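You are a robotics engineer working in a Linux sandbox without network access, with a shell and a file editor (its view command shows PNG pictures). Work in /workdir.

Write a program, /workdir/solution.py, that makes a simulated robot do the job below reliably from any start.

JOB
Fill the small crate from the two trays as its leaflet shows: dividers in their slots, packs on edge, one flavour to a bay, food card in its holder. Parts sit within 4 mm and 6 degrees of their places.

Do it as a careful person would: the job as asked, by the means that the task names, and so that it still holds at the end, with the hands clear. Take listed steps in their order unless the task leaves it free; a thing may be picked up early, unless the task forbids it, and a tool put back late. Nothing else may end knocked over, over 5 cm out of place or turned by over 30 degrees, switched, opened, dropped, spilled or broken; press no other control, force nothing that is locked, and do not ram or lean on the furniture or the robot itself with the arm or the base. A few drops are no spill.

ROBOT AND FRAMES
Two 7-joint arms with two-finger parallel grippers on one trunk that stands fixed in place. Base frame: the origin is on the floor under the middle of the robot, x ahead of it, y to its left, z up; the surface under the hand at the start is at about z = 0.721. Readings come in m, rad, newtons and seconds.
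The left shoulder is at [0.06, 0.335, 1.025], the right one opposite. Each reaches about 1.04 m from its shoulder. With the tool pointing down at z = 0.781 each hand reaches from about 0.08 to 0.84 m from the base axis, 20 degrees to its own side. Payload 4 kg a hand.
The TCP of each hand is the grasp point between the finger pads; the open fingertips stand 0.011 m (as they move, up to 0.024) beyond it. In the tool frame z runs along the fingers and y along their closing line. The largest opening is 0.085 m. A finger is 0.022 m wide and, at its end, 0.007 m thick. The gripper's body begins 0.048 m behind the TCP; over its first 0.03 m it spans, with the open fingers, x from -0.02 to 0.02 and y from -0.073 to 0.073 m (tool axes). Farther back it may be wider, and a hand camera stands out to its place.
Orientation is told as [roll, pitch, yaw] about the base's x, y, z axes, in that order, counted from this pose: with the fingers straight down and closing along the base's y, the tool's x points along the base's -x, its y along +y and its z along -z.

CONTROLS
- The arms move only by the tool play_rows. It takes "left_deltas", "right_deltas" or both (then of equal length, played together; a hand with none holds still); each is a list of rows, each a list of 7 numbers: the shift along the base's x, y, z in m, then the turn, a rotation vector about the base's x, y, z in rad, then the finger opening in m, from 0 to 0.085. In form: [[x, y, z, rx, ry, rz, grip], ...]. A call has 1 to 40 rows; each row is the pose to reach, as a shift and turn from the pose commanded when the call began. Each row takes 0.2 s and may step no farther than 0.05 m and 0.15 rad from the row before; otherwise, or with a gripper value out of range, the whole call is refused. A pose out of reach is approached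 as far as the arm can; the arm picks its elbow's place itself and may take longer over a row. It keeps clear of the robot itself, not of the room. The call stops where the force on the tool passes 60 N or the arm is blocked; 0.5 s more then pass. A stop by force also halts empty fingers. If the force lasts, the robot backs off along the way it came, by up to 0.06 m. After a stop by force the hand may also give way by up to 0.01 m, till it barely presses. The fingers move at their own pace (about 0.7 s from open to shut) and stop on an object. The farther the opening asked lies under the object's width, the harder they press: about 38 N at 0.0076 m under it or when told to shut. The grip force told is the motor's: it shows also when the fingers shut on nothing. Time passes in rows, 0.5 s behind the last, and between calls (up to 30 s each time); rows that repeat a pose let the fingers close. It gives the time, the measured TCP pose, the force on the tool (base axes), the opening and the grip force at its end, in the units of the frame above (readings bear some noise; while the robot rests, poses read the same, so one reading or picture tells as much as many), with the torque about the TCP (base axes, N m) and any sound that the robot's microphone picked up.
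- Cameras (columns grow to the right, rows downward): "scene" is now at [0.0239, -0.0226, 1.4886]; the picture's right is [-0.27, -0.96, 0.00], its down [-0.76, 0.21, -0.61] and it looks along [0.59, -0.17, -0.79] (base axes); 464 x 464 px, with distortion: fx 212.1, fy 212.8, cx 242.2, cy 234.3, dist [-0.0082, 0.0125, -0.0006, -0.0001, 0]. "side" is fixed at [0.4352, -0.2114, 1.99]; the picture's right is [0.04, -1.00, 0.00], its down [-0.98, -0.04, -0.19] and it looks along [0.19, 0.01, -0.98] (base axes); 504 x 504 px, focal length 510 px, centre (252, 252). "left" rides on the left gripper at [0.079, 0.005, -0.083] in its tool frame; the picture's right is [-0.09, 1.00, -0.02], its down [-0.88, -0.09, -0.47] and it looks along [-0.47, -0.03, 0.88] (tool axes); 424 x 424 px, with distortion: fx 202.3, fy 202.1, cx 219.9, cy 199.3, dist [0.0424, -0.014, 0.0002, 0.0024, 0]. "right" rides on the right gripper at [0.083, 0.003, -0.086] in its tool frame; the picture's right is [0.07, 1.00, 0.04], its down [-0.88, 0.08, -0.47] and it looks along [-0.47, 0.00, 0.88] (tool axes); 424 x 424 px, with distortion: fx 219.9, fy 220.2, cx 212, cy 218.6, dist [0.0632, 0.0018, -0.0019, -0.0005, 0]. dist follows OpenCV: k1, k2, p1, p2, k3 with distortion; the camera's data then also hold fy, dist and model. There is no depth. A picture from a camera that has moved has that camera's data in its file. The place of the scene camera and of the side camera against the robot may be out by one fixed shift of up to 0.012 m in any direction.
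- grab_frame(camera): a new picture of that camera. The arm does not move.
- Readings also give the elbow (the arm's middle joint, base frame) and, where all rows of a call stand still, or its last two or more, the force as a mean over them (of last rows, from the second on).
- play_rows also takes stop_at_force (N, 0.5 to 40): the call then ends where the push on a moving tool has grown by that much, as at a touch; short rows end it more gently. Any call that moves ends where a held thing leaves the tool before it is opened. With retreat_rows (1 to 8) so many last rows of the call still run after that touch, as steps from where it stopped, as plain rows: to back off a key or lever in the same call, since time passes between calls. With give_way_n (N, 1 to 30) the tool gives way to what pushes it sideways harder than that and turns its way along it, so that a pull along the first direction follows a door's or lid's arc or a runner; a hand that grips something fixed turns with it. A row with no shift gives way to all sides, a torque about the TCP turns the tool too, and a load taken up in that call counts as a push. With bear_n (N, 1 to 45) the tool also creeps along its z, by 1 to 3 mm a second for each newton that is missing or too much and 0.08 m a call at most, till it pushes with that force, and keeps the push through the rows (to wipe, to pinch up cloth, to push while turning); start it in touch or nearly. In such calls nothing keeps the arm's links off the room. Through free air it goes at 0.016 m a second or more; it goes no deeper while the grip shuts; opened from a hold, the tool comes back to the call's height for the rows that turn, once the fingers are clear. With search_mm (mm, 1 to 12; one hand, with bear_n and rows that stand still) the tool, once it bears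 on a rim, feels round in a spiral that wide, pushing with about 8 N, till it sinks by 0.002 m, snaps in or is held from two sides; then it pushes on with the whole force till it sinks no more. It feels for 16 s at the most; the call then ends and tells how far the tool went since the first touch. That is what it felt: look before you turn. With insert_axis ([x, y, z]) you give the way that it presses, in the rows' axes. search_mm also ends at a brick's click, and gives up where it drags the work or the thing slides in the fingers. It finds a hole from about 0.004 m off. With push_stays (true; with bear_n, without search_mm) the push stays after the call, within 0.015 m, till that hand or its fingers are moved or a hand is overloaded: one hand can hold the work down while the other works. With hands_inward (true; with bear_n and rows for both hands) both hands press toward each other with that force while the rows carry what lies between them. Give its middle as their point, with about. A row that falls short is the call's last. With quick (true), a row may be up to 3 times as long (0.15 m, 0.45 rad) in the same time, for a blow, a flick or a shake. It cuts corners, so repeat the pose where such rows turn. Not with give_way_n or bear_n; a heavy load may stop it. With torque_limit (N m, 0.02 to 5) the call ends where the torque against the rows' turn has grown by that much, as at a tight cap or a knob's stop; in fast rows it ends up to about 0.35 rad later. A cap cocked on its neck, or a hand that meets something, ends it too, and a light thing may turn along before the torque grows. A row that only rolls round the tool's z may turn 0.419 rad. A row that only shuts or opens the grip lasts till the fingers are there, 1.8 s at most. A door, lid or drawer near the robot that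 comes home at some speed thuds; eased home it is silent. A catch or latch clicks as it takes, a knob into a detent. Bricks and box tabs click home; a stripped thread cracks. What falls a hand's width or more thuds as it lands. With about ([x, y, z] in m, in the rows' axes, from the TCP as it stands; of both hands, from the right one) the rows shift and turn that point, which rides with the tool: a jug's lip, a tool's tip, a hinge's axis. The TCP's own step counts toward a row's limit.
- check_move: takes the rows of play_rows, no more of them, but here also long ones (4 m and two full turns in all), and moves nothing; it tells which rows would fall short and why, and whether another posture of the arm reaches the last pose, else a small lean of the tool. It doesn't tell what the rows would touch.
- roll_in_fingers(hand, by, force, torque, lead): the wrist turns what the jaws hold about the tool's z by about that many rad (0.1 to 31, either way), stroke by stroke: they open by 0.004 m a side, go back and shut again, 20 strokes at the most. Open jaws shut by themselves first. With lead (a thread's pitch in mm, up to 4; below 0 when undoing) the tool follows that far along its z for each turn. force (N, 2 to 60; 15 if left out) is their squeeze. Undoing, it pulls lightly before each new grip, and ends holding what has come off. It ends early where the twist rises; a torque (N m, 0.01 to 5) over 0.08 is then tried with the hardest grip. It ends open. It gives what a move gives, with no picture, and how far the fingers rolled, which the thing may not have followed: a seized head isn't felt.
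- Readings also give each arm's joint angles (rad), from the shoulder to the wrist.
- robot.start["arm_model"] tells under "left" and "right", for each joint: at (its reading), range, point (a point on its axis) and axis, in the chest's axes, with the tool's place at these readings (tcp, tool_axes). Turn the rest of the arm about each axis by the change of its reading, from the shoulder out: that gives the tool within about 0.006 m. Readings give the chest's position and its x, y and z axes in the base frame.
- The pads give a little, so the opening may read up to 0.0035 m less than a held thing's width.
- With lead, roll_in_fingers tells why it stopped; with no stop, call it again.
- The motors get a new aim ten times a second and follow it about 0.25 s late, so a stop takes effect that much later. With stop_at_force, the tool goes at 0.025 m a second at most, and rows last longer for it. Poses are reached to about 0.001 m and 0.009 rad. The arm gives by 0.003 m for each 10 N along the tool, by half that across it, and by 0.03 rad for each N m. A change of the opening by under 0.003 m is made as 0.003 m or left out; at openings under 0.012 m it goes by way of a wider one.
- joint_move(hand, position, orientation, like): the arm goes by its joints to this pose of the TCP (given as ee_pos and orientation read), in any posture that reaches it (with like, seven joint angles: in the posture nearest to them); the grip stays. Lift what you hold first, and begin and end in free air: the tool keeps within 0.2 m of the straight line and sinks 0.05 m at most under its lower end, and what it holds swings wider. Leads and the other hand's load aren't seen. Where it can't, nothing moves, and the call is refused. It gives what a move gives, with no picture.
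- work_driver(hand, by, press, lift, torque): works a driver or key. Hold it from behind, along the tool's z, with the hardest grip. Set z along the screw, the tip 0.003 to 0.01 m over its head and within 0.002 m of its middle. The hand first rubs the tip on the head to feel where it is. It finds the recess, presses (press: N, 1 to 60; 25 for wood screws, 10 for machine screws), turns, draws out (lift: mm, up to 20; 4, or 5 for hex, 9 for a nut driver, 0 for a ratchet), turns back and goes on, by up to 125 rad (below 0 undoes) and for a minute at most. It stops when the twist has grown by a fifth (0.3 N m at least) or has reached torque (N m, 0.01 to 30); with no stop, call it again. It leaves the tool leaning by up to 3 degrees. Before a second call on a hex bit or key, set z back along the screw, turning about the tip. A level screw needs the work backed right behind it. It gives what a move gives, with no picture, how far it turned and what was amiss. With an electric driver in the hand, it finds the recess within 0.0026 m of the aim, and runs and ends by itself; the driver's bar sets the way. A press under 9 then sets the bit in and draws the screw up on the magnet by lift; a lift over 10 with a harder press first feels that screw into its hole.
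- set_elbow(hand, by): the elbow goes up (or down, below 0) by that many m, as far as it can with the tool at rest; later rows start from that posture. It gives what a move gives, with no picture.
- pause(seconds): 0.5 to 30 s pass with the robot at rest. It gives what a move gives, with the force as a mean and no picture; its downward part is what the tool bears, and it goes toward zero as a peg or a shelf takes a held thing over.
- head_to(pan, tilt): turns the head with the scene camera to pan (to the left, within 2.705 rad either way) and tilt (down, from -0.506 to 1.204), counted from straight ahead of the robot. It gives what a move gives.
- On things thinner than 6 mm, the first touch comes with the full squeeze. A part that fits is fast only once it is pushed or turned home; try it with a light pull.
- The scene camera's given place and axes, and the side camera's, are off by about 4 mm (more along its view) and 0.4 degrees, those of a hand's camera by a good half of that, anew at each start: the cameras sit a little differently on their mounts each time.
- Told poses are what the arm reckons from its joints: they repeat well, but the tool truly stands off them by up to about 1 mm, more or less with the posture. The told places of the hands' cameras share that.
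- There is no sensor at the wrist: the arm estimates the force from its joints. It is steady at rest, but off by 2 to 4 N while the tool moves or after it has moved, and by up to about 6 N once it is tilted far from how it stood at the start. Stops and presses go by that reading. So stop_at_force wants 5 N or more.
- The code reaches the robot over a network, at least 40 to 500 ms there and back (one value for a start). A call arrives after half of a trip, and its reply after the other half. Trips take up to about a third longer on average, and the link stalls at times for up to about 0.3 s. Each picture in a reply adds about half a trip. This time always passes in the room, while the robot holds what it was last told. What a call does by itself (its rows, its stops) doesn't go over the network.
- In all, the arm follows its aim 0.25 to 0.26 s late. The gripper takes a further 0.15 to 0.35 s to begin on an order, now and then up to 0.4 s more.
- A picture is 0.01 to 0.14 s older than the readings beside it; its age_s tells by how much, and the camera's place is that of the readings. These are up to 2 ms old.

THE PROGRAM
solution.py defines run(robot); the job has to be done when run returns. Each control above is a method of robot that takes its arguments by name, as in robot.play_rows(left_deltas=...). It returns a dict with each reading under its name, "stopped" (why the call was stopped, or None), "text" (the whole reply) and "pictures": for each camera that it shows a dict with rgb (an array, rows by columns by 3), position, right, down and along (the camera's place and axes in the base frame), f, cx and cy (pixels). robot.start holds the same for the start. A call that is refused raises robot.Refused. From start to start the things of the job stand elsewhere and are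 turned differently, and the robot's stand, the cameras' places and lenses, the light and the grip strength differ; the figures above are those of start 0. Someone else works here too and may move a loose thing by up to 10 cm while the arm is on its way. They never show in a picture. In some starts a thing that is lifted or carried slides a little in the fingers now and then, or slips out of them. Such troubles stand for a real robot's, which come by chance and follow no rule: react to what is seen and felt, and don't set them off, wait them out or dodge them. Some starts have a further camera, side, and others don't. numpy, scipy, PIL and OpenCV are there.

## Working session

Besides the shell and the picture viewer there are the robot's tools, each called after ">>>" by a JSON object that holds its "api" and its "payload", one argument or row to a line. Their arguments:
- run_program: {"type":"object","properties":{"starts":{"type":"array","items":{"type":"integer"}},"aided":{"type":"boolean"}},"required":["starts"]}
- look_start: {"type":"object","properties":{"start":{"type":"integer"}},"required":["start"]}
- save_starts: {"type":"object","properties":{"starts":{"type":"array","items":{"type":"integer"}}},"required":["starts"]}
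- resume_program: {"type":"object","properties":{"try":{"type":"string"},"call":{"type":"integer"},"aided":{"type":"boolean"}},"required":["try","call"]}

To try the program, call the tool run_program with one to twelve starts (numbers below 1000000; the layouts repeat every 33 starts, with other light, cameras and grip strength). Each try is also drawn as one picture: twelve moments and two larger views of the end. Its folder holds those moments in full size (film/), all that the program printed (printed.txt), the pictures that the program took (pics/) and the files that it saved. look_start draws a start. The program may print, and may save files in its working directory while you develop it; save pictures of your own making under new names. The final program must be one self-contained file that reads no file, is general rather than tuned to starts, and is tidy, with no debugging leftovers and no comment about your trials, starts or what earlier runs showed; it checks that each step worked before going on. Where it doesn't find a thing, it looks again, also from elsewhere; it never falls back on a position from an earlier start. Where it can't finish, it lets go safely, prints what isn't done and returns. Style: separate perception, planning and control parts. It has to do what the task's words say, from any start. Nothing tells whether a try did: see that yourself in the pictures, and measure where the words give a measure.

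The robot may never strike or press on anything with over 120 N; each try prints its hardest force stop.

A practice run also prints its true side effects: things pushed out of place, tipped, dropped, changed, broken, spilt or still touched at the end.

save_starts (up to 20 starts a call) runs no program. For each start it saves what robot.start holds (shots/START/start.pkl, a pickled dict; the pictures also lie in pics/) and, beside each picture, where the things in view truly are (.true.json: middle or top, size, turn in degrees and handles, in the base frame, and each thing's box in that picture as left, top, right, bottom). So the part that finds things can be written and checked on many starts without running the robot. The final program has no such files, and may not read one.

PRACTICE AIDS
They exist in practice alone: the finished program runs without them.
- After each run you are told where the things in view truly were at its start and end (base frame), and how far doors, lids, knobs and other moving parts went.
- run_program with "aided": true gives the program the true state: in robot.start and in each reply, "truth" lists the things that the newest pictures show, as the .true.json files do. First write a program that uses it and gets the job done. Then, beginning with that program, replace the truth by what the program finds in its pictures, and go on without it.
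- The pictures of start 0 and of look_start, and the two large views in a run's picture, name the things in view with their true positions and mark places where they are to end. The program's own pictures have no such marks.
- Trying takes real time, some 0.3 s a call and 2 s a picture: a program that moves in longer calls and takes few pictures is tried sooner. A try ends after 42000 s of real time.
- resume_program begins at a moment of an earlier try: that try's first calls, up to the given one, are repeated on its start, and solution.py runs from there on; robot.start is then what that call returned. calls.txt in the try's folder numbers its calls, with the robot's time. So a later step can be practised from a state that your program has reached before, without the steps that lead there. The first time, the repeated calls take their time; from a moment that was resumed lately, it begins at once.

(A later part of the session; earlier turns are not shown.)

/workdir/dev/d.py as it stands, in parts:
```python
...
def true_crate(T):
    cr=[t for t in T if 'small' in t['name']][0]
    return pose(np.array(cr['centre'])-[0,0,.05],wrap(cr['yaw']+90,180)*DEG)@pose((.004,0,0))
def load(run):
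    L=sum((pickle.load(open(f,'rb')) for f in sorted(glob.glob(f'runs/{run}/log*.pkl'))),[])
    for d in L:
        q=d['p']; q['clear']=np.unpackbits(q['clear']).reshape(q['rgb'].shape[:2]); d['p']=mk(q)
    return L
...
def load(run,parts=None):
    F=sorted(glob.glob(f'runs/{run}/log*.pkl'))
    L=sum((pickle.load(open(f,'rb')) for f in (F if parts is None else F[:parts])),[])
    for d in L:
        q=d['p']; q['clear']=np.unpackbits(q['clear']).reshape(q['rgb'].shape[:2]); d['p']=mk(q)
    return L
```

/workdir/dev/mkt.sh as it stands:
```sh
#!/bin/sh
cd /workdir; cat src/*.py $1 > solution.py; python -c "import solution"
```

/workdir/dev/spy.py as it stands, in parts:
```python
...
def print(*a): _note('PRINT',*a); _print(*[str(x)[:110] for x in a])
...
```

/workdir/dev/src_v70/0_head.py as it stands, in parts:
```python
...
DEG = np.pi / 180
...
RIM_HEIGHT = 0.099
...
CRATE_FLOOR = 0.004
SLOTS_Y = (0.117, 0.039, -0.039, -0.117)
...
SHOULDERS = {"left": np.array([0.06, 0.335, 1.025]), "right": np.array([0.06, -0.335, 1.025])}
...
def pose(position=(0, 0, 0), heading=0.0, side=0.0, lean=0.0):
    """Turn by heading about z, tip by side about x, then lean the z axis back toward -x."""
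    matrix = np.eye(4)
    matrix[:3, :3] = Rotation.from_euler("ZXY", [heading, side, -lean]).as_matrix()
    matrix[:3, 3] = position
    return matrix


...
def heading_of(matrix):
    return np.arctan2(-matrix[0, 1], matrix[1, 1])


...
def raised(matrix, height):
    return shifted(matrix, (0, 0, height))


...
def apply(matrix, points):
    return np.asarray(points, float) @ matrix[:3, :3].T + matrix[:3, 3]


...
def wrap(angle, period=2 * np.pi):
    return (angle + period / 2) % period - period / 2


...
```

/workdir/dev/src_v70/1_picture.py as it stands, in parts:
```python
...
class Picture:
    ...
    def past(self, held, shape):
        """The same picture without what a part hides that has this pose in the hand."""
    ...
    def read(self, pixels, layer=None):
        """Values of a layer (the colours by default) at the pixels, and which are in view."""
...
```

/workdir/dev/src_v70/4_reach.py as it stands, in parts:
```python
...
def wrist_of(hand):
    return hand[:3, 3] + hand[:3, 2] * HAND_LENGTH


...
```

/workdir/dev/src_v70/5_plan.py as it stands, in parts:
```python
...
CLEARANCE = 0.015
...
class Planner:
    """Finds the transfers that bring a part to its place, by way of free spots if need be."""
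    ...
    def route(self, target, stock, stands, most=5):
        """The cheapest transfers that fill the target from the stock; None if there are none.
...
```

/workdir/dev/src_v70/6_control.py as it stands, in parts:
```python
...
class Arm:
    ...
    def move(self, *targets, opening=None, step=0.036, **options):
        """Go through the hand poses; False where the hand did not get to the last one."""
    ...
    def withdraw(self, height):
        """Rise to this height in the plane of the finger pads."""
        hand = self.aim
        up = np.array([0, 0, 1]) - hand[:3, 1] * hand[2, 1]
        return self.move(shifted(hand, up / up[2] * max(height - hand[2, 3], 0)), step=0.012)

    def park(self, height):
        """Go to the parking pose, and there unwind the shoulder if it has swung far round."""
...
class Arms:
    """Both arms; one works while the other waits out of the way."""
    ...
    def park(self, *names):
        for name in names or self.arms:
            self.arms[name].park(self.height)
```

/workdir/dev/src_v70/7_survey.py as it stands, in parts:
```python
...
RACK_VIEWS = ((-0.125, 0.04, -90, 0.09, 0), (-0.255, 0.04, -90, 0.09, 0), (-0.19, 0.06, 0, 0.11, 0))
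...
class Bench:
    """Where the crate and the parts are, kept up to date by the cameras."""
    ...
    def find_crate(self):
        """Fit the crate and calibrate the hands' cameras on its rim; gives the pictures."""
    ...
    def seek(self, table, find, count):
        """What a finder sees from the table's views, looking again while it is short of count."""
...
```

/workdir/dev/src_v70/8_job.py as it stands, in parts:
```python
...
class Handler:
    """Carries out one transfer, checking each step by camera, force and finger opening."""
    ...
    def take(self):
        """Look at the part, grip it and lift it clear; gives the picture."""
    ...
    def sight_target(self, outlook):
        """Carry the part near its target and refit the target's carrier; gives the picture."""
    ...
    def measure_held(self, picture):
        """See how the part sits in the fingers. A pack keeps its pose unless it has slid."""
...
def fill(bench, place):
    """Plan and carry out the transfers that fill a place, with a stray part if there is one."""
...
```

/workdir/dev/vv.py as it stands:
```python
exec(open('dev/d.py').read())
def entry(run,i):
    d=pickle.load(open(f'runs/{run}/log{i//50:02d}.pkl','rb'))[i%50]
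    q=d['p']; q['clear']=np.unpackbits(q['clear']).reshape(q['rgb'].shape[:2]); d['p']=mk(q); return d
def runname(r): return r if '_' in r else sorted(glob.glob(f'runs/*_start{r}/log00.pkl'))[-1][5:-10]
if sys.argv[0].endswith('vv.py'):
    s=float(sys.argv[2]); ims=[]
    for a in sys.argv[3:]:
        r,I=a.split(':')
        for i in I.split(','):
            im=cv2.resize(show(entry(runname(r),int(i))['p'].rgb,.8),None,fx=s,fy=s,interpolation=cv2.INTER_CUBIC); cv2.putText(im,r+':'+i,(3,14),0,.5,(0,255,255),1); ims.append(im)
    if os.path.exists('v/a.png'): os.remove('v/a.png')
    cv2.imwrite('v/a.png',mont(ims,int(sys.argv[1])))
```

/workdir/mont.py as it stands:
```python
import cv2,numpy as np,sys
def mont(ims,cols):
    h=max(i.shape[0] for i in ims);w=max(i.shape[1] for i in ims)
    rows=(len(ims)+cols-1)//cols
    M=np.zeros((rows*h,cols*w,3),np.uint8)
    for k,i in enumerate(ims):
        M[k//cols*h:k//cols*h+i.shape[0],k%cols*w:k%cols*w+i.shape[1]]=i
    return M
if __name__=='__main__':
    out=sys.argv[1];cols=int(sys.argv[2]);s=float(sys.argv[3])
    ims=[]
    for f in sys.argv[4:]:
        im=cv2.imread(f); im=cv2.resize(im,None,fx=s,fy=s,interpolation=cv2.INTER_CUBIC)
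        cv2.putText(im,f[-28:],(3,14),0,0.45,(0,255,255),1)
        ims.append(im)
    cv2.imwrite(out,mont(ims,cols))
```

View /workdir/runs/070_start877/film.png

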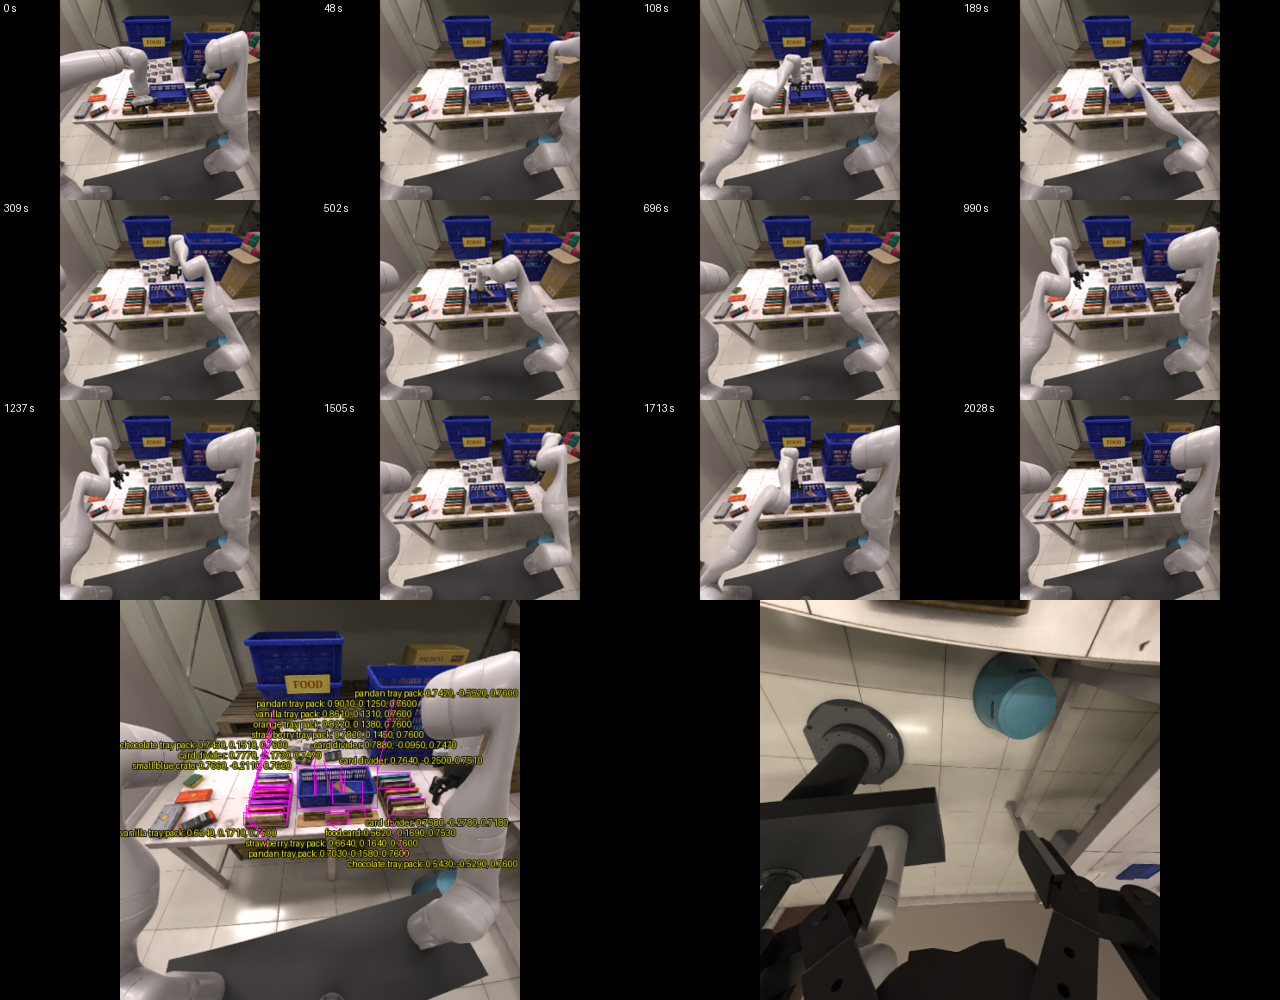

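```bash
cd /workdir && cat src/1_picture.py src/2_parts.py
```

```text
# ======================================================================================
# Perception: pictures and the crate
# ======================================================================================

class Picture:
    """A camera picture that can be read at points of the room."""

    def __init__(self, data, hand=None, opening=0.0, mount=np.zeros(6), white=np.ones(3)):
        self.rgb = np.asarray(data["rgb"], np.float32)
        self.focal = np.array([data["f"], data.get("fy", data["f"])])
        self.centre = np.array([data["cx"], data["cy"]]) - 0.5
        self.dist = data.get("dist", (0, 0, 0, 0, 0))
        self.told = pose(data["position"])
        axes = np.array([data["right"], data["down"], data["along"]]).T
        self.told[:3, :3] = Rotation.from_matrix(axes).as_matrix()
        self.hand, self.white = hand, white
        self.set_mount(mount)
        self.clear = np.ones(self.rgb.shape[:2], np.float32)
        if hand is not None:
            self._mask_gripper(opening)

    @cached_property
    def grey(self):
        return np.log(cv2.GaussianBlur(self.rgb[..., :2].mean(-1), (0, 0), 0.5) + 20)

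    def set_mount(self, mount):
        """Correct the told camera pose by a shift and a rotation vector in its own axes."""
        error = pose(mount[:3])
        error[:3, :3] = Rotation.from_rotvec(mount[3:]).as_matrix()
        self.camera = self.told @ error

    def _mask_gripper(self, opening):
        gap = opening / 2 - 0.001
        tip = 0.013 * (opening / WIDE_OPEN) ** 3 - 0.003
        finger = [(0.013, gap, tip), (0.013, gap + 0.012, tip),
                  (0.016, gap, 0.045), (0.016, gap + 0.016, 0.045)]
        links = [(0.018, gap, tip + 0.036), (0.018, gap + 0.036, tip + 0.04),
                 (0.022, gap - 0.002, 0.09), (0.022, 0.08, 0.095), (0.022, 0.075, 0.065)]
        palm = [(0.02, 0.0, 0.078), (0.02, 0.05, 0.078), (0.035, 0.0, 0.11), (0.035, 0.05, 0.11)]
        for piece, mirror in product((finger, links, palm), (1, -1)):
            corners = [(x * flip, y * mirror, z) for x, y, z in piece for flip in (1, -1)]
            self._mask(apply(self.hand, corners))

    def _mask(self, corners):
        pixels = self.project(corners, limit=np.inf).clip(-5000, 5000)
        cv2.fillConvexPoly(self.clear, cv2.convexHull(pixels.round().astype(np.int32)), 0)

    def past(self, held, shape):
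        """The same picture without what a part hides that has this pose in the hand."""
        picture = copy(self)
        picture.clear = self.clear.copy()
        half = np.array([shape.length / 2 + 0.008, shape.thickness / 2 + 0.002])
        corners = [(*half * (x, y), z)
                   for x, y, z in product((1, -1), (1, -1), (0.002, -shape.height - 0.01))]
        picture._mask(apply(self.hand @ held, corners))
        return picture

    def project(self, points, limit=3.0):
        local = (points - self.camera[:3, 3]) @ self.camera[:3, :3]
        depth = np.maximum(local[..., 2], 1e-3)
        x, y = local[..., 0] / depth, local[..., 1] / depth
        k1, k2, p1, p2, k3 = self.dist
        square = x * x + y * y
        r = np.minimum(square, 3.0)
        gain = 1 + r * (k1 + r * (k2 + r * k3))
        pixels = np.stack([x * gain + 2 * p1 * x * y + p2 * (r + 2 * x * x),
                           y * gain + p1 * (r + 2 * y * y) + 2 * p2 * x * y], -1)
        pixels = pixels * self.focal + self.centre
        pixels[square > limit] = -1000
        return pixels

    def read(self, pixels, layer=None):
        """Values of a layer (the colours by default) at the pixels, and which are in view."""
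        layer = self.rgb if layer is None else layer
        flat = pixels.reshape(-1, 2).astype(np.float32)
        count = len(flat)
        flat = np.pad(flat, ((0, -count % 1024), (0, 0))).reshape(-1, 1024, 2)
        values = cv2.remap(layer, flat, None, cv2.INTER_LINEAR)
        clear = cv2.remap(self.clear, flat, None, cv2.INTER_LINEAR)
        shape = pixels.shape[:-1]
        return (values.reshape(-1, *layer.shape[2:])[:count].reshape(shape + layer.shape[2:]),
                clear.ravel()[:count].reshape(shape) > 0.99)

    def sample(self, points, layer=None):
        return self.read(self.project(points), layer)


def blueness(rgb):
    excess = (rgb[..., 2] - rgb[..., :2].max(-1)) / (rgb[..., 2] + 20)
    return np.clip((excess - 0.10) / 0.2, 0, 1).astype(np.float32)


def rim_outline(half, step):
    """Points along the straight parts of a rim edge, with their outward normals."""
    points, normals = [], []
    for axis, sign in product((0, 1), (-1, 1)):
        for along in span(RIM_INNER[1 - axis] - 0.006, step):
            point, normal = [along, along, RIM_HEIGHT], [0, 0, 0]
            point[axis], normal[axis] = sign * half[axis], sign
            points.append(point)
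            normals.append(normal)
    return np.array(points), np.array(normals, float)


def search_crate(pictures, guess, reach, turn, step, heights=(0.0,)):
    """The pose near the guess whose rim is blue and whose surroundings are not, and its score."""
    edge, normals = rim_outline(RIM_OUTER, 0.025)
    on_rim, beside = edge - normals * max(0.006, step), edge + normals * max(0.006, 1.5 * step)
    shifts = np.concatenate([grid(span(reach[0], step), span(reach[1], step), z).reshape(-1, 3)
                             for z in heights])
    layers = [blueness(cv2.GaussianBlur(p.rgb, (0, 0), 0.8)) for p in pictures]
    best = (-np.inf, guess)
    for angle in span(turn, step / 0.25):
        turned = guess @ pose(heading=angle)
        score = 0
        for picture, layer in zip(pictures, layers):
            wall_shows = ((relative(turned, picture.camera)[:3, 3] - edge) * normals).sum(1) > 0
            probes = np.stack([on_rim, np.where(wall_shows[:, None], beside * (1, 1, 0), beside)])
            blue, seen = picture.sample(apply(turned, probes) + shifts[:, None, None], layer)
            score = score + ((blue[:, 0] - blue[:, 1]) * seen.all(1)).mean(1)
        index = score.argmax()
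        if score[index] > best[0]:
            best = (score[index], shifted(turned, shifts[index]))
    return best[1], best[0] / len(pictures)


class Rim:
    """Fits the crate's pose, and if asked the cameras' mounts, to the rim's two top edges."""

    def __init__(self):
        outer, outer_normals = rim_outline(RIM_OUTER, 0.005)
        inner, inner_normals = rim_outline(RIM_INNER, 0.005)
        self.points = np.concatenate([outer, inner])
        self.off_rim = np.concatenate([outer_normals, -inner_normals])
        self.is_outer = np.arange(len(self.points)) < len(outer)
        self.along = np.cross(self.off_rim, (0, 0, 1))

    def distinct(self, picture, crate):
        """False for the outer edges that merge with the blue wall under them."""
        to_camera = relative(crate, picture.camera)[:3, 3] - self.points
        return ~self.is_outer | ((to_camera * self.off_rim).sum(1) <= 0)

    def count(self, indices):
        """How many of these points lie on the long sides and how many on the short ones."""
        long_side = self.off_rim[indices, 0] != 0
        return np.array([long_side.sum(), (~long_side).sum()])

    def in_view(self, picture, crate):
        """The count of the edge points that the picture's camera could see."""
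        seen = [picture.sample(apply(crate, self.points + self.off_rim * side))[1]
                for side in (-0.007, 0.007)]
        return self.count(seen[0] & seen[1] & self.distinct(picture, crate))

    def edges(self, picture, crate, window):
        """Indices of the edge points found, their pixels and the edge's normals there."""
        points = apply(crate, self.points)
        pixels = picture.project(points)
        tangent = picture.project(apply(crate, self.points + self.along * 1e-3)) - pixels
        off_rim = picture.project(apply(crate, self.points + self.off_rim * 1e-3)) - pixels
        normal = tangent[:, ::-1] * (1, -1) / (np.linalg.norm(tangent, axis=1)[:, None] + 1e-9)
        normal *= np.sign((normal * off_rim).sum(1))[:, None]
        steps = span(window + 2, 0.5)
        profile, seen = picture.read(pixels[:, None] + normal[:, None] * steps[:, None],
                                     cv2.GaussianBlur(picture.rgb, (0, 0), 0.7))
        slope = np.linalg.norm(profile[:, 2:] - profile[:, :-2], axis=-1)
        slope[:, :3] = slope[:, -3:] = 0
        rows, peak = np.arange(len(points)), slope.argmax(1).clip(3, slope.shape[1] - 4)
        before, top, after = (slope[rows, peak + k] for k in (-1, 0, 1))
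        offset = steps[peak + 1] + 0.25 * (before - after) / (before - 2 * top + after - 1e-6)
        good = (seen.all(1) & (top > 8) & (before > 0) & (after > 0)
                & (blueness(profile[rows, peak - 3]) > 0.3) & self.distinct(picture, crate))
        return np.flatnonzero(good), (pixels + normal * offset[:, None])[good], normal[good]

    def errors(self, picture, crate, edges):
        indices, pixels, normals = edges
        return ((picture.project(apply(crate, self.points[indices])) - pixels) * normals).sum(1)

    def support(self, picture, crate):
        """The count of the edge points that lie where the pose has them."""
        edges = self.edges(picture, crate, 3)
        return self.count(edges[0][abs(self.errors(picture, crate, edges)) < 0.8])

    def _solve(self, sightings, spread, windows, first=0.0):
        """The unknowns, each likely within its spread, that make the rim agree with the pictures.

        sightings(unknowns) gives pairs of a picture and the crate's pose.
        """
        def residuals(values, found):
            return np.concatenate([self.errors(*pair, edges) for pair, edges
                                   in zip(sightings(values * spread), found)] + [values])

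        values = first / np.array(spread)
        for window in windows:
            found = [self.edges(*pair, window) for pair in sightings(values * spread)]
            values = least_squares(residuals, values, args=(found,), loss="soft_l1", f_scale=0.3,
                                   xtol=1e-4, ftol=1e-5, max_nfev=25).x
        return values * spread

    def fit(self, picture, crate, windows):
        """The crate's pose at the same height, seeking its edges within the windows' pixels."""
        def moved(values):
            return crate @ pose((*values[:2], 0), values[2])

        return moved(self._solve(lambda values: [(picture, moved(values))],
                                 (0.02, 0.02, 5 * DEG), windows))

    def calibrate(self, groups, crate):
        """The crate's pose, the mount of each group's camera, and the share of the rim that fits.

        Each arm may stand a little off its told poses, so it gets a shift of its own. The fit
        starts from several heights and leaves the pictures with the best mounts.
        """
        def unpack(values):
            return crate @ pose(values[:3], values[3]), values[4:].reshape(len(groups), -1)

        def sightings(values):
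            fitted, arms = unpack(values)
            for group, arm in zip(groups, arms):
                for picture in group:
                    picture.set_mount(arm[:6])
                    yield picture, shifted(fitted, arm[6:])

        def share(values):
            return np.percentile([self.support(*pair).sum() / max(self.in_view(*pair).sum(), 1)
                                  for pair in sightings(values)], 20)

        arm_spread = [0.004] * 3 + [0.4 * DEG] * 3 + [0.0005] * 3
        spread = [0.02] * 3 + [5 * DEG] + arm_spread * len(groups)
        best = max((self._solve(sightings, spread, (6, 4, 3, 2, 2), np.eye(len(spread))[2] * height)
                    for height in (-0.003, 0.002, 0.007)), key=share)
        fitted, arms = unpack(best)
        return fitted, arms[:, :6], share(best)


RIM = Rim()


# ======================================================================================
# Perception: packs, dividers and the card
# ======================================================================================

PACK_GAPS, DIVIDER_GAPS = (0.16, 0.017), (0.1, 0.03)

# The print on a pack's top edge: the flavour's name between two rows of diamonds and two zigzags.
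# The shades are 1 where the ink is lighter than the wrapper and -1 where it is darker.
DIAMONDS_X, DIAMOND_PITCH, DIAMOND_HALF = 0.0547, 0.0094, 0.0032
ZIGZAG_X = 0.0817
PRINT_HALF = np.array([0.084, 0.007])
Label = namedtuple("Label", "length height offset shade diamond_shade")
LABELS = {"strawberry": Label(0.0655, 0.0058, 0.0003, -1, 1),
          "pandan": Label(0.0570, 0.0093, -0.0006, -1, 1),
          "vanilla": Label(0.0586, 0.0098, -0.0007, -1, -1),
          "chocolate": Label(0.0652, 0.0070, -0.0001, 1, 1),
          "orange": Label(0.0586, 0.0089, 0.0001, -1, 1)}
PLAINLY_SEEN = 0.5
SeenPack = namedtuple("SeenPack", "score top flavour")


def keep_best(found, gaps):
    """Of overlapping finds, each beginning with its score and its pose, the best ones."""
    kept = []
    for find in sorted(found, key=lambda find: -find[0]):
        if all(apart(find[1], other[1], gaps) for other in kept):
            kept.append(find)
    return kept


def lettering(flavour, xs, ys):
    """The ink of the flavour's name at the points of a grid on the pack's top edge."""
    label, ink = LABELS[flavour], np.zeros((160, 960), np.uint8)
    cv2.putText(ink, flavour.upper(), (40, 120), cv2.FONT_HERSHEY_SIMPLEX, 4, 255, 12)
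    left, top, width, height = cv2.boundingRect(ink)
    soft = cv2.GaussianBlur(ink / np.float32(255), (0, 0), 0.0007 * height / label.height)
    pixels = grid(left + width * (0.5 + (xs - label.offset) / label.length),
                  top + height * (0.5 - ys / label.height))[..., :2] - 0.5
    return cv2.remap(soft, pixels.astype(np.float32), None, cv2.INTER_LINEAR)


def pack_print(flavour, xs, ys):
    """The shade of the print at the points of a grid on the pack's top edge."""
    x, y = np.meshgrid(abs(xs), abs(ys), indexing="ij")
    nearest = np.round((x - DIAMONDS_X) / DIAMOND_PITCH).clip(-1, 1) * DIAMOND_PITCH + DIAMONDS_X
    diamonds = np.clip((DIAMOND_HALF - abs(x - nearest) - y) / 0.002 + 0.5, 0, 1)
    teeth = ZIGZAG_X - 0.0047 + abs(wrap(y, 0.0065))
    zigzag = np.clip(np.minimum(x - teeth, ZIGZAG_X - x) / 0.0015 + 0.5, 0, 1)
    label = LABELS[flavour]
    return label.shade * lettering(flavour, xs, ys) + label.diamond_shade * diamonds - zigzag


def print_detail(grey, seen, step):
    """What changes along a grid's x within a diamond's pitch, all brought to the same contrast.

    This drops long glints and shadows, and lets faint print count as much as bold print.
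    """
    def window(length, width):
        return int(width / step) | 1, int(length / step) | 1

    grey, pitch, around = np.float32(grey), window(DIAMOND_PITCH, 0), window(0.024, 0.008)
    seen = cv2.erode(np.float32(seen), np.ones(pitch[::-1], np.uint8))
    detail = (grey - cv2.blur(grey, pitch)) * seen
    energy = cv2.blur(detail ** 2, around) / (cv2.blur(seen, around) + 0.01)
    return detail / np.sqrt(energy + 0.012 ** 2), seen


def print_in(pictures, points, step):
    """The mean detail that the pictures show at a grid of points, and where any shows it."""
    details, seen = np.sum([print_detail(*picture.sample(points, picture.grey), step)
                            for picture in pictures], 0)
    return details / seen.clip(1), seen.clip(0, 1)


@cache
def print_models(flavour, step):
    """The detail of a flavour's print, either way round."""
    shade = 0.25 * pack_print(flavour, *(span(half, step) for half in PRINT_HALF))
    model = print_detail(shade, np.ones(shade.shape), step)[0]
    return model, model[::-1, ::-1].copy()


def print_score(correlate, detail, seen, model):
    """How well the detail agrees with the part of the model that is in view; 1 at best."""
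    return correlate(detail, model) / np.maximum(correlate(seen, model ** 2),
                                                 0.7 * (model ** 2).sum())


def find_packs(pictures, frame, reach, turn):
    """The packs whose top edges lie near the frame's level plane, best first."""
    def correlate(image, kernel):
        return cv2.matchTemplate(image, kernel, cv2.TM_CCORR)

    step, found = 0.001, []
    points = grid(*(span(half, step) for half in PRINT_HALF + reach))
    for angle in span(turn, 2 * DEG):
        turned = frame @ pose(heading=angle)
        detail, seen = print_in(pictures, apply(turned, points), step)
        for flavour in FLAVOURS:
            score = np.max([print_score(correlate, detail, seen, model)
                            for model in print_models(flavour, step)], 0)
            peaks = score >= cv2.dilate(score, np.ones((9, 9), np.uint8)).clip(PLAINLY_SEEN)
            for index in np.argwhere(peaks):
                shift = (index - np.array(score.shape) // 2) * step
                found.append(SeenPack(score[tuple(index)], turned @ pose((*shift, 0)), flavour))
    return keep_best(found, PACK_GAPS)


def fit_pack(pictures, top, flavour, spreads):
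    """The pack that fits best nearby.

    The spreads tell how far x, y, z (in mm), heading and lean (in degrees) are likely to be off.
    """
    step, spreads = 0.0007, np.array(spreads)
    points = grid(*(span(half, step) for half in PRINT_HALF))

    def moved(values):
        change = values * (spreads > 0) * (0.001, 0.001, 0.001, DEG, DEG)
        return top @ pose(change[:3], change[3], 0, change[4])

    def score(values):
        detail, seen = print_in(pictures, apply(moved(values), points), step)
        return max(print_score(np.vdot, detail, seen, model)
                   for model in print_models(flavour, step))

    def cost(values):
        return 0.01 * np.square(values / spreads.clip(1)).sum() - score(values)

    def refined(first):
        return minimize(cost, first, method="Nelder-Mead", options=dict(
            initial_simplex=np.r_[[first], first + 0.7 * np.eye(5)], xatol=0.05, fatol=1e-3)).x

    coarse = product(*(span(2 * spread * (spread > 2), 1.5) for spread in spreads))
    best = min(map(refined, sorted(map(np.array, coarse), key=cost)[:3]), key=cost)
    return SeenPack(score(best), moved(best), flavour)


ON_THE_LEVEL, AT_ANY_HEIGHT, IN_THE_FINGERS = (2, 2, 0, 2, 0), (2, 2, 5, 2, 0), (2, 1, 7, 1, 3)


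def white_of(pictures):
    """The colour cast of a camera, from the bright, pale pixels of its pictures."""
    pixels = np.concatenate([p.rgb[::4, ::4][p.clear[::4, ::4] > 0] for p in pictures])
    pale = pixels[(pixels.min(1) > 0.68 * pixels.max(1)) & (pixels.max(1) < 250)]
    white = np.median(pale[pale[:, 1] >= np.median(pale[:, 1])], 0)
    return white / white[1]


def hue_of(colours, white):
    level = np.log(np.asarray(colours) / white + 10)
    return level[..., [0, 2]] - level[..., [1]]


def card_tint(colours, white, shape):
    """How far the colours are those of a divider's board, or of the yellow card: 0 to 1."""
    red, blue = np.moveaxis(hue_of(colours, white), -1, 0)
    pale, full = (0.10, 0.22) if shape is CARD else (0.04, 0.12)
    return np.clip((-blue - pale) / (full - pale), 0, 1) * (red > -0.1) * (red < 0.35)


def strip_evidence(picture, frame, xs, ys, shape):
    """For each point: whether a lit, thin edge runs through it, its tint, and if it is in view."""
    inside, outside = shape.thickness / 2 - 0.0010, shape.thickness / 2 + 0.0014
    points = apply(frame, grid(xs, ys))
    samples = [picture.sample(points + frame[:3, 1] * offset)
               for offset in (-inside, inside, -outside, outside)]
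    colours = uniform_filter1d(np.stack([colour for colour, _ in samples]), 3, 1)
    seen = np.all([visible for _, visible in samples], 0)
    levels = np.log(colours + 10)
    steps = levels[:2] - levels[2:]
    uneven = np.sqrt(((levels[0] - levels[1]) ** 2).mean(-1))
    edges = np.sqrt((steps ** 2).mean(-1)).min(0) - 0.4 * uneven
    lit = steps[..., :2].mean(-1).max(0) > 0.03
    tint = card_tint(colours[:2].mean(0), picture.white, shape)
    return np.tanh(edges.clip(0) / 0.12) * lit * seen, tint, seen


def strip_map(pictures, frame, xs, ys, shape):
    """How well the pictures agree that a thin part's top edge runs through each point."""
    edges, tints, seen = map(np.array, zip(*(strip_evidence(picture, frame, xs, ys, shape)
                                             for picture in pictures)))
    agreement = np.sqrt(edges).sum(0) / seen.sum(0).clip(min(2, len(pictures)))
    return np.where(seen, tints, 1).min(0) * agreement ** 2


def find_strips(pictures, frame, reach, turn, shape, threshold):
    """Scores and poses of thin top edges near the frame's level plane; their ends are rough."""
    step = 0.002
    xs, ys = span(reach[0] + shape.length / 2, step), span(reach[1], 0.0005)
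    found = []
    for angle in span(turn, 0.6 * DEG):
        turned = frame @ pose(heading=angle)
        score = uniform_filter1d(strip_map(pictures, turned, xs, ys, shape),
                                 int(shape.length / step) | 1, 0, mode="constant")
        score[abs(xs) > reach[0] + step / 2] = 0
        peaks = (score > threshold) & (score >= cv2.dilate(score, np.ones((1, 9), np.uint8)))
        found += [(score[i, j], turned @ pose((xs[i], ys[j], 0)))
                  for i, j in np.argwhere(peaks) if i % 8 == len(xs) // 2 % 8]
    return keep_best(found, (0.05, 0.008))


def find_dividers_across(picture, level):
    """Scores and poses of the dividers that span the crate, whose frame is raised to their tops."""
    found = []
    for y in BAYS_Y:
        for score, top in find_strips([picture], level @ pose((0, y, 0)), (0, 0.04), 24 * DEG,
                                      DIVIDER, 0.35):
            local = relative(level, top)
            found.append((score, top @ pose((-local[0, 3] / local[0, 0], 0, 0))))
    return [(score, top) for score, top in keep_best(found, DIVIDER_GAPS)
            if not apart(top, level, RIM_INNER)]


def centre_strip(pictures, top, shape, reach):
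    """Shift a thin part along its length to where both its upright ends show, and score it."""
    shifts = span(reach, 0.0005)
    strength = np.ones(len(shifts))
    for end in (-shape.length / 2, shape.length / 2):
        sums, counts = np.zeros((2, len(shifts)))
        for picture in pictures:
            face = np.sign(relative(top, picture.camera)[1, 3]) * shape.thickness / 2
            points = grid(shifts + end, np.arange(0, -0.03, -0.002), face)[..., (0, 2, 1)]
            (before, seen), (after, seen_too) = (picture.sample(apply(top, points + (step, 0, 0)))
                                                 for step in (-0.0015, 0.0015))
            change = np.linalg.norm(np.log((after + 10) / (before + 10)), axis=-1)
            whole = (seen & seen_too).all(1)
            sums += np.tanh(change / 0.5).mean(1) * whole
            counts += whole
        strength *= sums / np.maximum(counts, 1) + 0.05
    top = top @ pose((shifts[strength.argmax()], 0, 0))
    body = strip_map(pictures, top, span(shape.length / 2, 0.002), span(0.001, 0.0005), shape)
    return body.max(1).mean() * np.sqrt(strength.max()), top


def find_thin_parts(pictures, frame, reach, turn, shape):
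    """Scores and poses of the dividers or cards near the frame's level plane, best first."""
    found = [centre_strip(pictures, top, shape, 0.04)
             for _, top in find_strips(pictures, frame, reach, turn, shape, 0.3)]
    return keep_best(found, (0.95 * shape.length, 0.008))


def strip_ends_there(picture, top, shape):
    """Whether a thin part's top edge breaks off about where this pose has its far end."""
    past_end = np.arange(-0.022, 0.008, 0.001)
    edge = strip_map([picture], facing(top, picture.hand), shape.length / 2 + past_end,
                     span(0.001, 0.0005), shape)
    edge, before = uniform_filter1d(edge.max(1), 3), past_end < -0.008
    return edge[before].mean() - edge[~before].min() > 0.25


def strip_end_costs(picture, top, shape, shifts):
    """For each shift along its length: how ill the far end of a thin part's top edge fits."""
    xs = shape.length / 2 + np.arange(shifts[0] - 0.02, shifts[-1] + 0.006, shifts[1] - shifts[0])
    known = xs < shape.length / 2 + shifts[0]
    flank = shape.thickness / 2 + 0.002

    def levels(y):
        colours = picture.sample(apply(top, grid(xs, (y - flank, y, y + flank))))[0]
        level = np.log(colours + 15)
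        return np.moveaxis(level - 0.6 * level.mean(-1, keepdims=True), 1, 0)

    def yellowness(y):
        left, middle, right = levels(y)[:, known]
        return (2 * middle - left - right).mean(0) @ (1, 1, -1.5)

    left, middle, right = levels(max(span(0.002, 0.00025), key=yellowness))
    own = np.linalg.norm(middle - np.median(middle[known], 0), axis=1)
    behind = np.min([np.linalg.norm(middle - left * share - right * (1 - share), axis=1)
                     for share in np.linspace(0, 1, 5)], 0)
    costs = np.cumsum(own - behind)
    return np.interp(shape.length / 2 + shifts, xs + (xs[1] - xs[0]) / 2, costs)


def rigid_fit(before, after):
    """The level motion that takes the ends of the first top edges nearest to the second's."""
    ends = [(0.08, 0, 0), (-0.08, 0, 0)]
    old, new = (np.concatenate([apply(top, ends)[:, :2] for top in tops])
                for tops in (before, map(facing, after, before)))
    turn = np.angle(np.vdot((old - old.mean(0)) @ (1, 1j), (new - new.mean(0)) @ (1, 1j)))
    return pose((*new.mean(0), 0), turn) @ pose((*-old.mean(0), 0))
```

```bash
cd /workdir && python - <<'E'
exec(open('dev/d.py').read())
for r,c in (('070_start877',88),('070_start849',92)):
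    L=load(r); I=[i for i,d in enumerate(L) if d['call']>c][:14]; print(r,[(i,L[i]['call'],L[i]['arm'][0]) for i in I])
    T=L[I[1]]['truth']; cr=true_crate(T); print(cr[:3,3],heading_of(cr)/DEG)
    for t in T:
        if 'divider' in t['name']: print(apply(np.linalg.inv(cr),t['centre'])*1e3,t['yaw'],t.get('tilt'),t['size'])
E
```

```text
070_start877 [(29, 94, 'l'), (30, 96, 'l'), (31, 98, 'l'), (32, 100, 'l'), (33, 102, 'l'), (34, 104, 'l'), (35, 107, 'r'), (36, 109, 'r'), (37, 111, 'r'), (38, 113, 'r'), (39, 115, 'r'), (40, 117, 'r'), (41, 119, 'r'), (42, 121, 'r')]
[ 0.77 -0.21  0.71] -9.0
[-161.78  107.64   37.  ] -99.0 0 [0.197, 0.004, 0.062]
[ 0.92 39.25 35.  ] -9.0 0 [0.197, 0.004, 0.062]
[ -2.84 -39.3   44.  ] -170.0 117 [0.197, 0.004, 0.062]
[  0.73 117.18  35.  ] -9.0 0 [0.197, 0.004, 0.062]
070_start849 [(30, 98, 'l'), (31, 100, 'l'), (32, 102, 'l'), (33, 104, 'l'), (34, 106, 'l'), (35, 108, 'l'), (36, 111, 'r'), (37, 113, 'r'), (38, 115, 'r'), (39, 117, 'r'), (40, 119, 'r'), (41, 121, 'r'), (42, 123, 'r'), (43, 125, 'r')]
[ 0.7  -0.07  0.73] -3.0
[-160.92  108.94   37.  ] -93.0 0 [0.197, 0.004, 0.062]
[  0.25 -42.84   6.  ] 30.0 90 [0.197, 0.004, 0.062]
[  1.91 116.47  35.  ] 177.0 0 [0.197, 0.004, 0.062]
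[ 1.95 39.37 35.  ] -3.0 0 [0.197, 0.004, 0.062]
```

```bash
cd /workdir && python dev/vv.py 3 1.0 070_start877:29,35,39 070_start849:30,36,40
```

```text
(no output)
```

View /workdir/v/a.png

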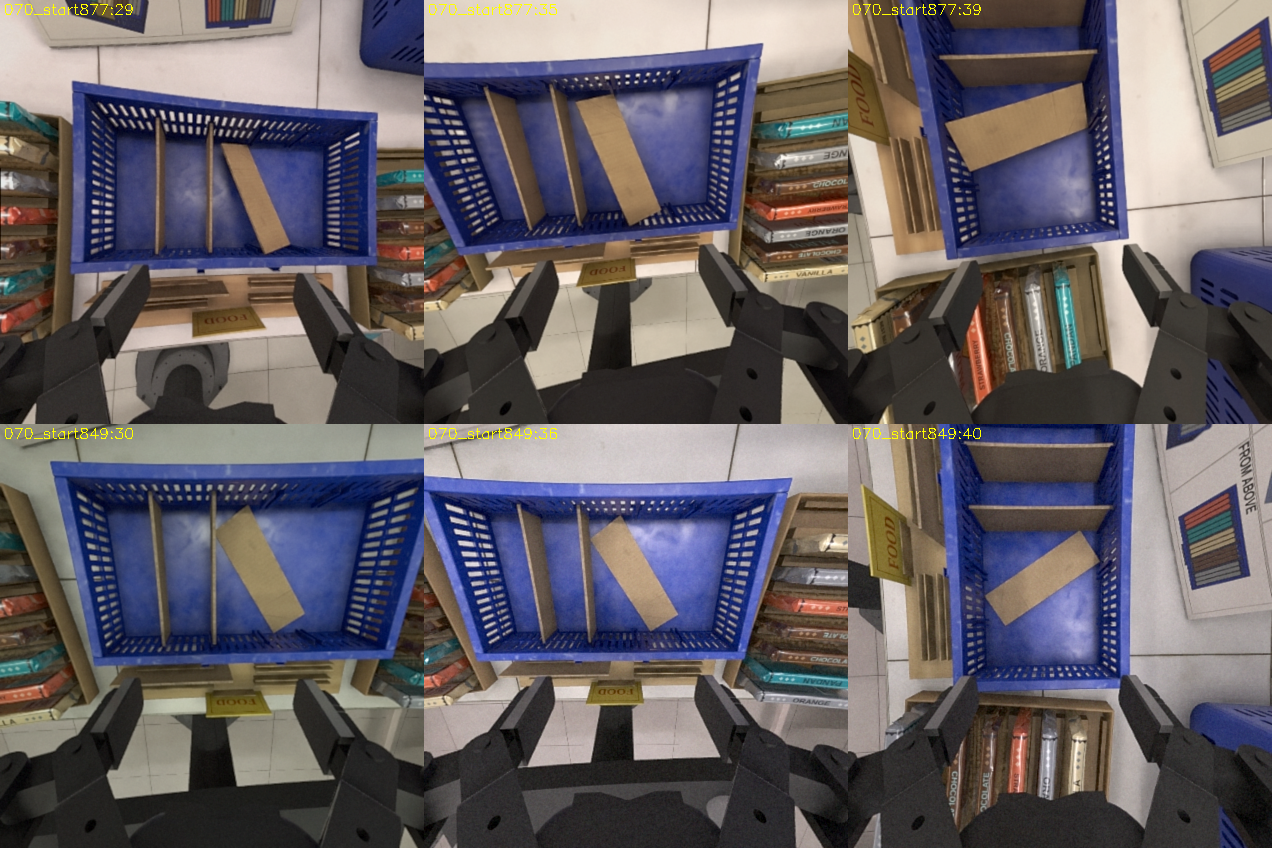

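```bash
cd /workdir && cat > dev/t_fall.py <<'E'


import pickle as _pk
def _un(p):
    d={k:v for k,v in p.__dict__.items() if k!='grey'}; d['rgb']=d['rgb'].astype(np.uint8); d['clear']=np.packbits(d['clear']>.5); return d
class _Spy:
    def __init__(s,r): s._r=r; s.start=r.start; s.Refused=r.Refused; s.n=0; s.T=[]
    def __getattr__(s,k):
        f=getattr(s._r,k)
        def g(**kw):
            r=f(**kw); s.n+=1
            if r.get('truth'): s.T.append(r['truth'])
            return r
        return g
def run(robot):
    robot=_Spy(robot)
    rng=np.random.default_rng(int(robot.start['pictures']['left']['rgb'].astype(int).sum()))
    arms=Arms(robot); bench=Bench(robot,arms)
    bench.find_crate(); bench.racked=bench.seek(RACK_VIEWS,bench.racked_parts,5)
    k=int(rng.integers(4))
    try:
        for place in bench.places[:k]: fill(bench,place)
        place=bench.places[k]
        t=Planner(bench.crate.frame,bench.divider_offsets).route(place,bench.stock,[])[0]
        h=Handler(bench,t); o=h.take(); arm=h.arm
        h.measure_held(h.sight_target(o.past(h.held,h.shape)))
        def hand(foot,skew): return raised(place.top,foot-CRATE_FLOOR)@pose(heading=t.place.flip+skew)@np.linalg.inv(h.held)
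        over=RIM_HEIGHT+CLEARANCE
        skew=min((18*DEG,-18*DEG),key=lambda s:np.linalg.norm(wrist_of(hand(over,s))-SHOULDERS[arm.name]))
        mode=int(rng.integers(4))
        if mode==0: arm.move(hand(over,0)); arm.move(hand(over,skew*.5),hand(over,skew*1.6),opening=.012,step=.011)
        if mode==1: arm.move(hand(over,skew*2.2)); arm.move(hand(over,0),opening=.012,step=.012)
        if mode==2: arm.move(hand(over,skew)@pose((0,.03,0))); arm.move(hand(over,skew)@pose((0,-.03,0)),opening=.012,step=.008)
        if mode==3: arm.move(hand(over,skew)@pose((0,-.03,0))); arm.move(hand(over,skew)@pose((0,.03,0)),opening=.012,step=.008)
        print('k',k,'mode',mode,arm.name,end=' ')
        arm.withdraw(arms.height)
    except Trouble as e: print(e)
    arms.park(); print('call',robot.n,end=' '); robot.T=[]
    P=bench.find_crate(); c=bench.crate.frame
    T={tuple(t['centre']):t for TT in robot.T for t in TT if 'divider' in t['name']}
    for t in T.values():
        p=apply(np.linalg.inv(c),t['centre'])*1e3
        if p[0]>-130 and (t['tilt'] or min(abs(p[1]-y*1e3) for y in SLOTS_Y[:k]+(9,))>5): print(p.round(),round(wrap(t['yaw']-heading_of(c)/DEG,180)),t['tilt'])
    _pk.dump(dict(k=k,crate=c,P=[_un(p) for p in P],T=list(T.values())),open('fall.pkl','wb'))
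E
dev/mkt.sh dev/t_fall.py
```

```text
(no output)
```

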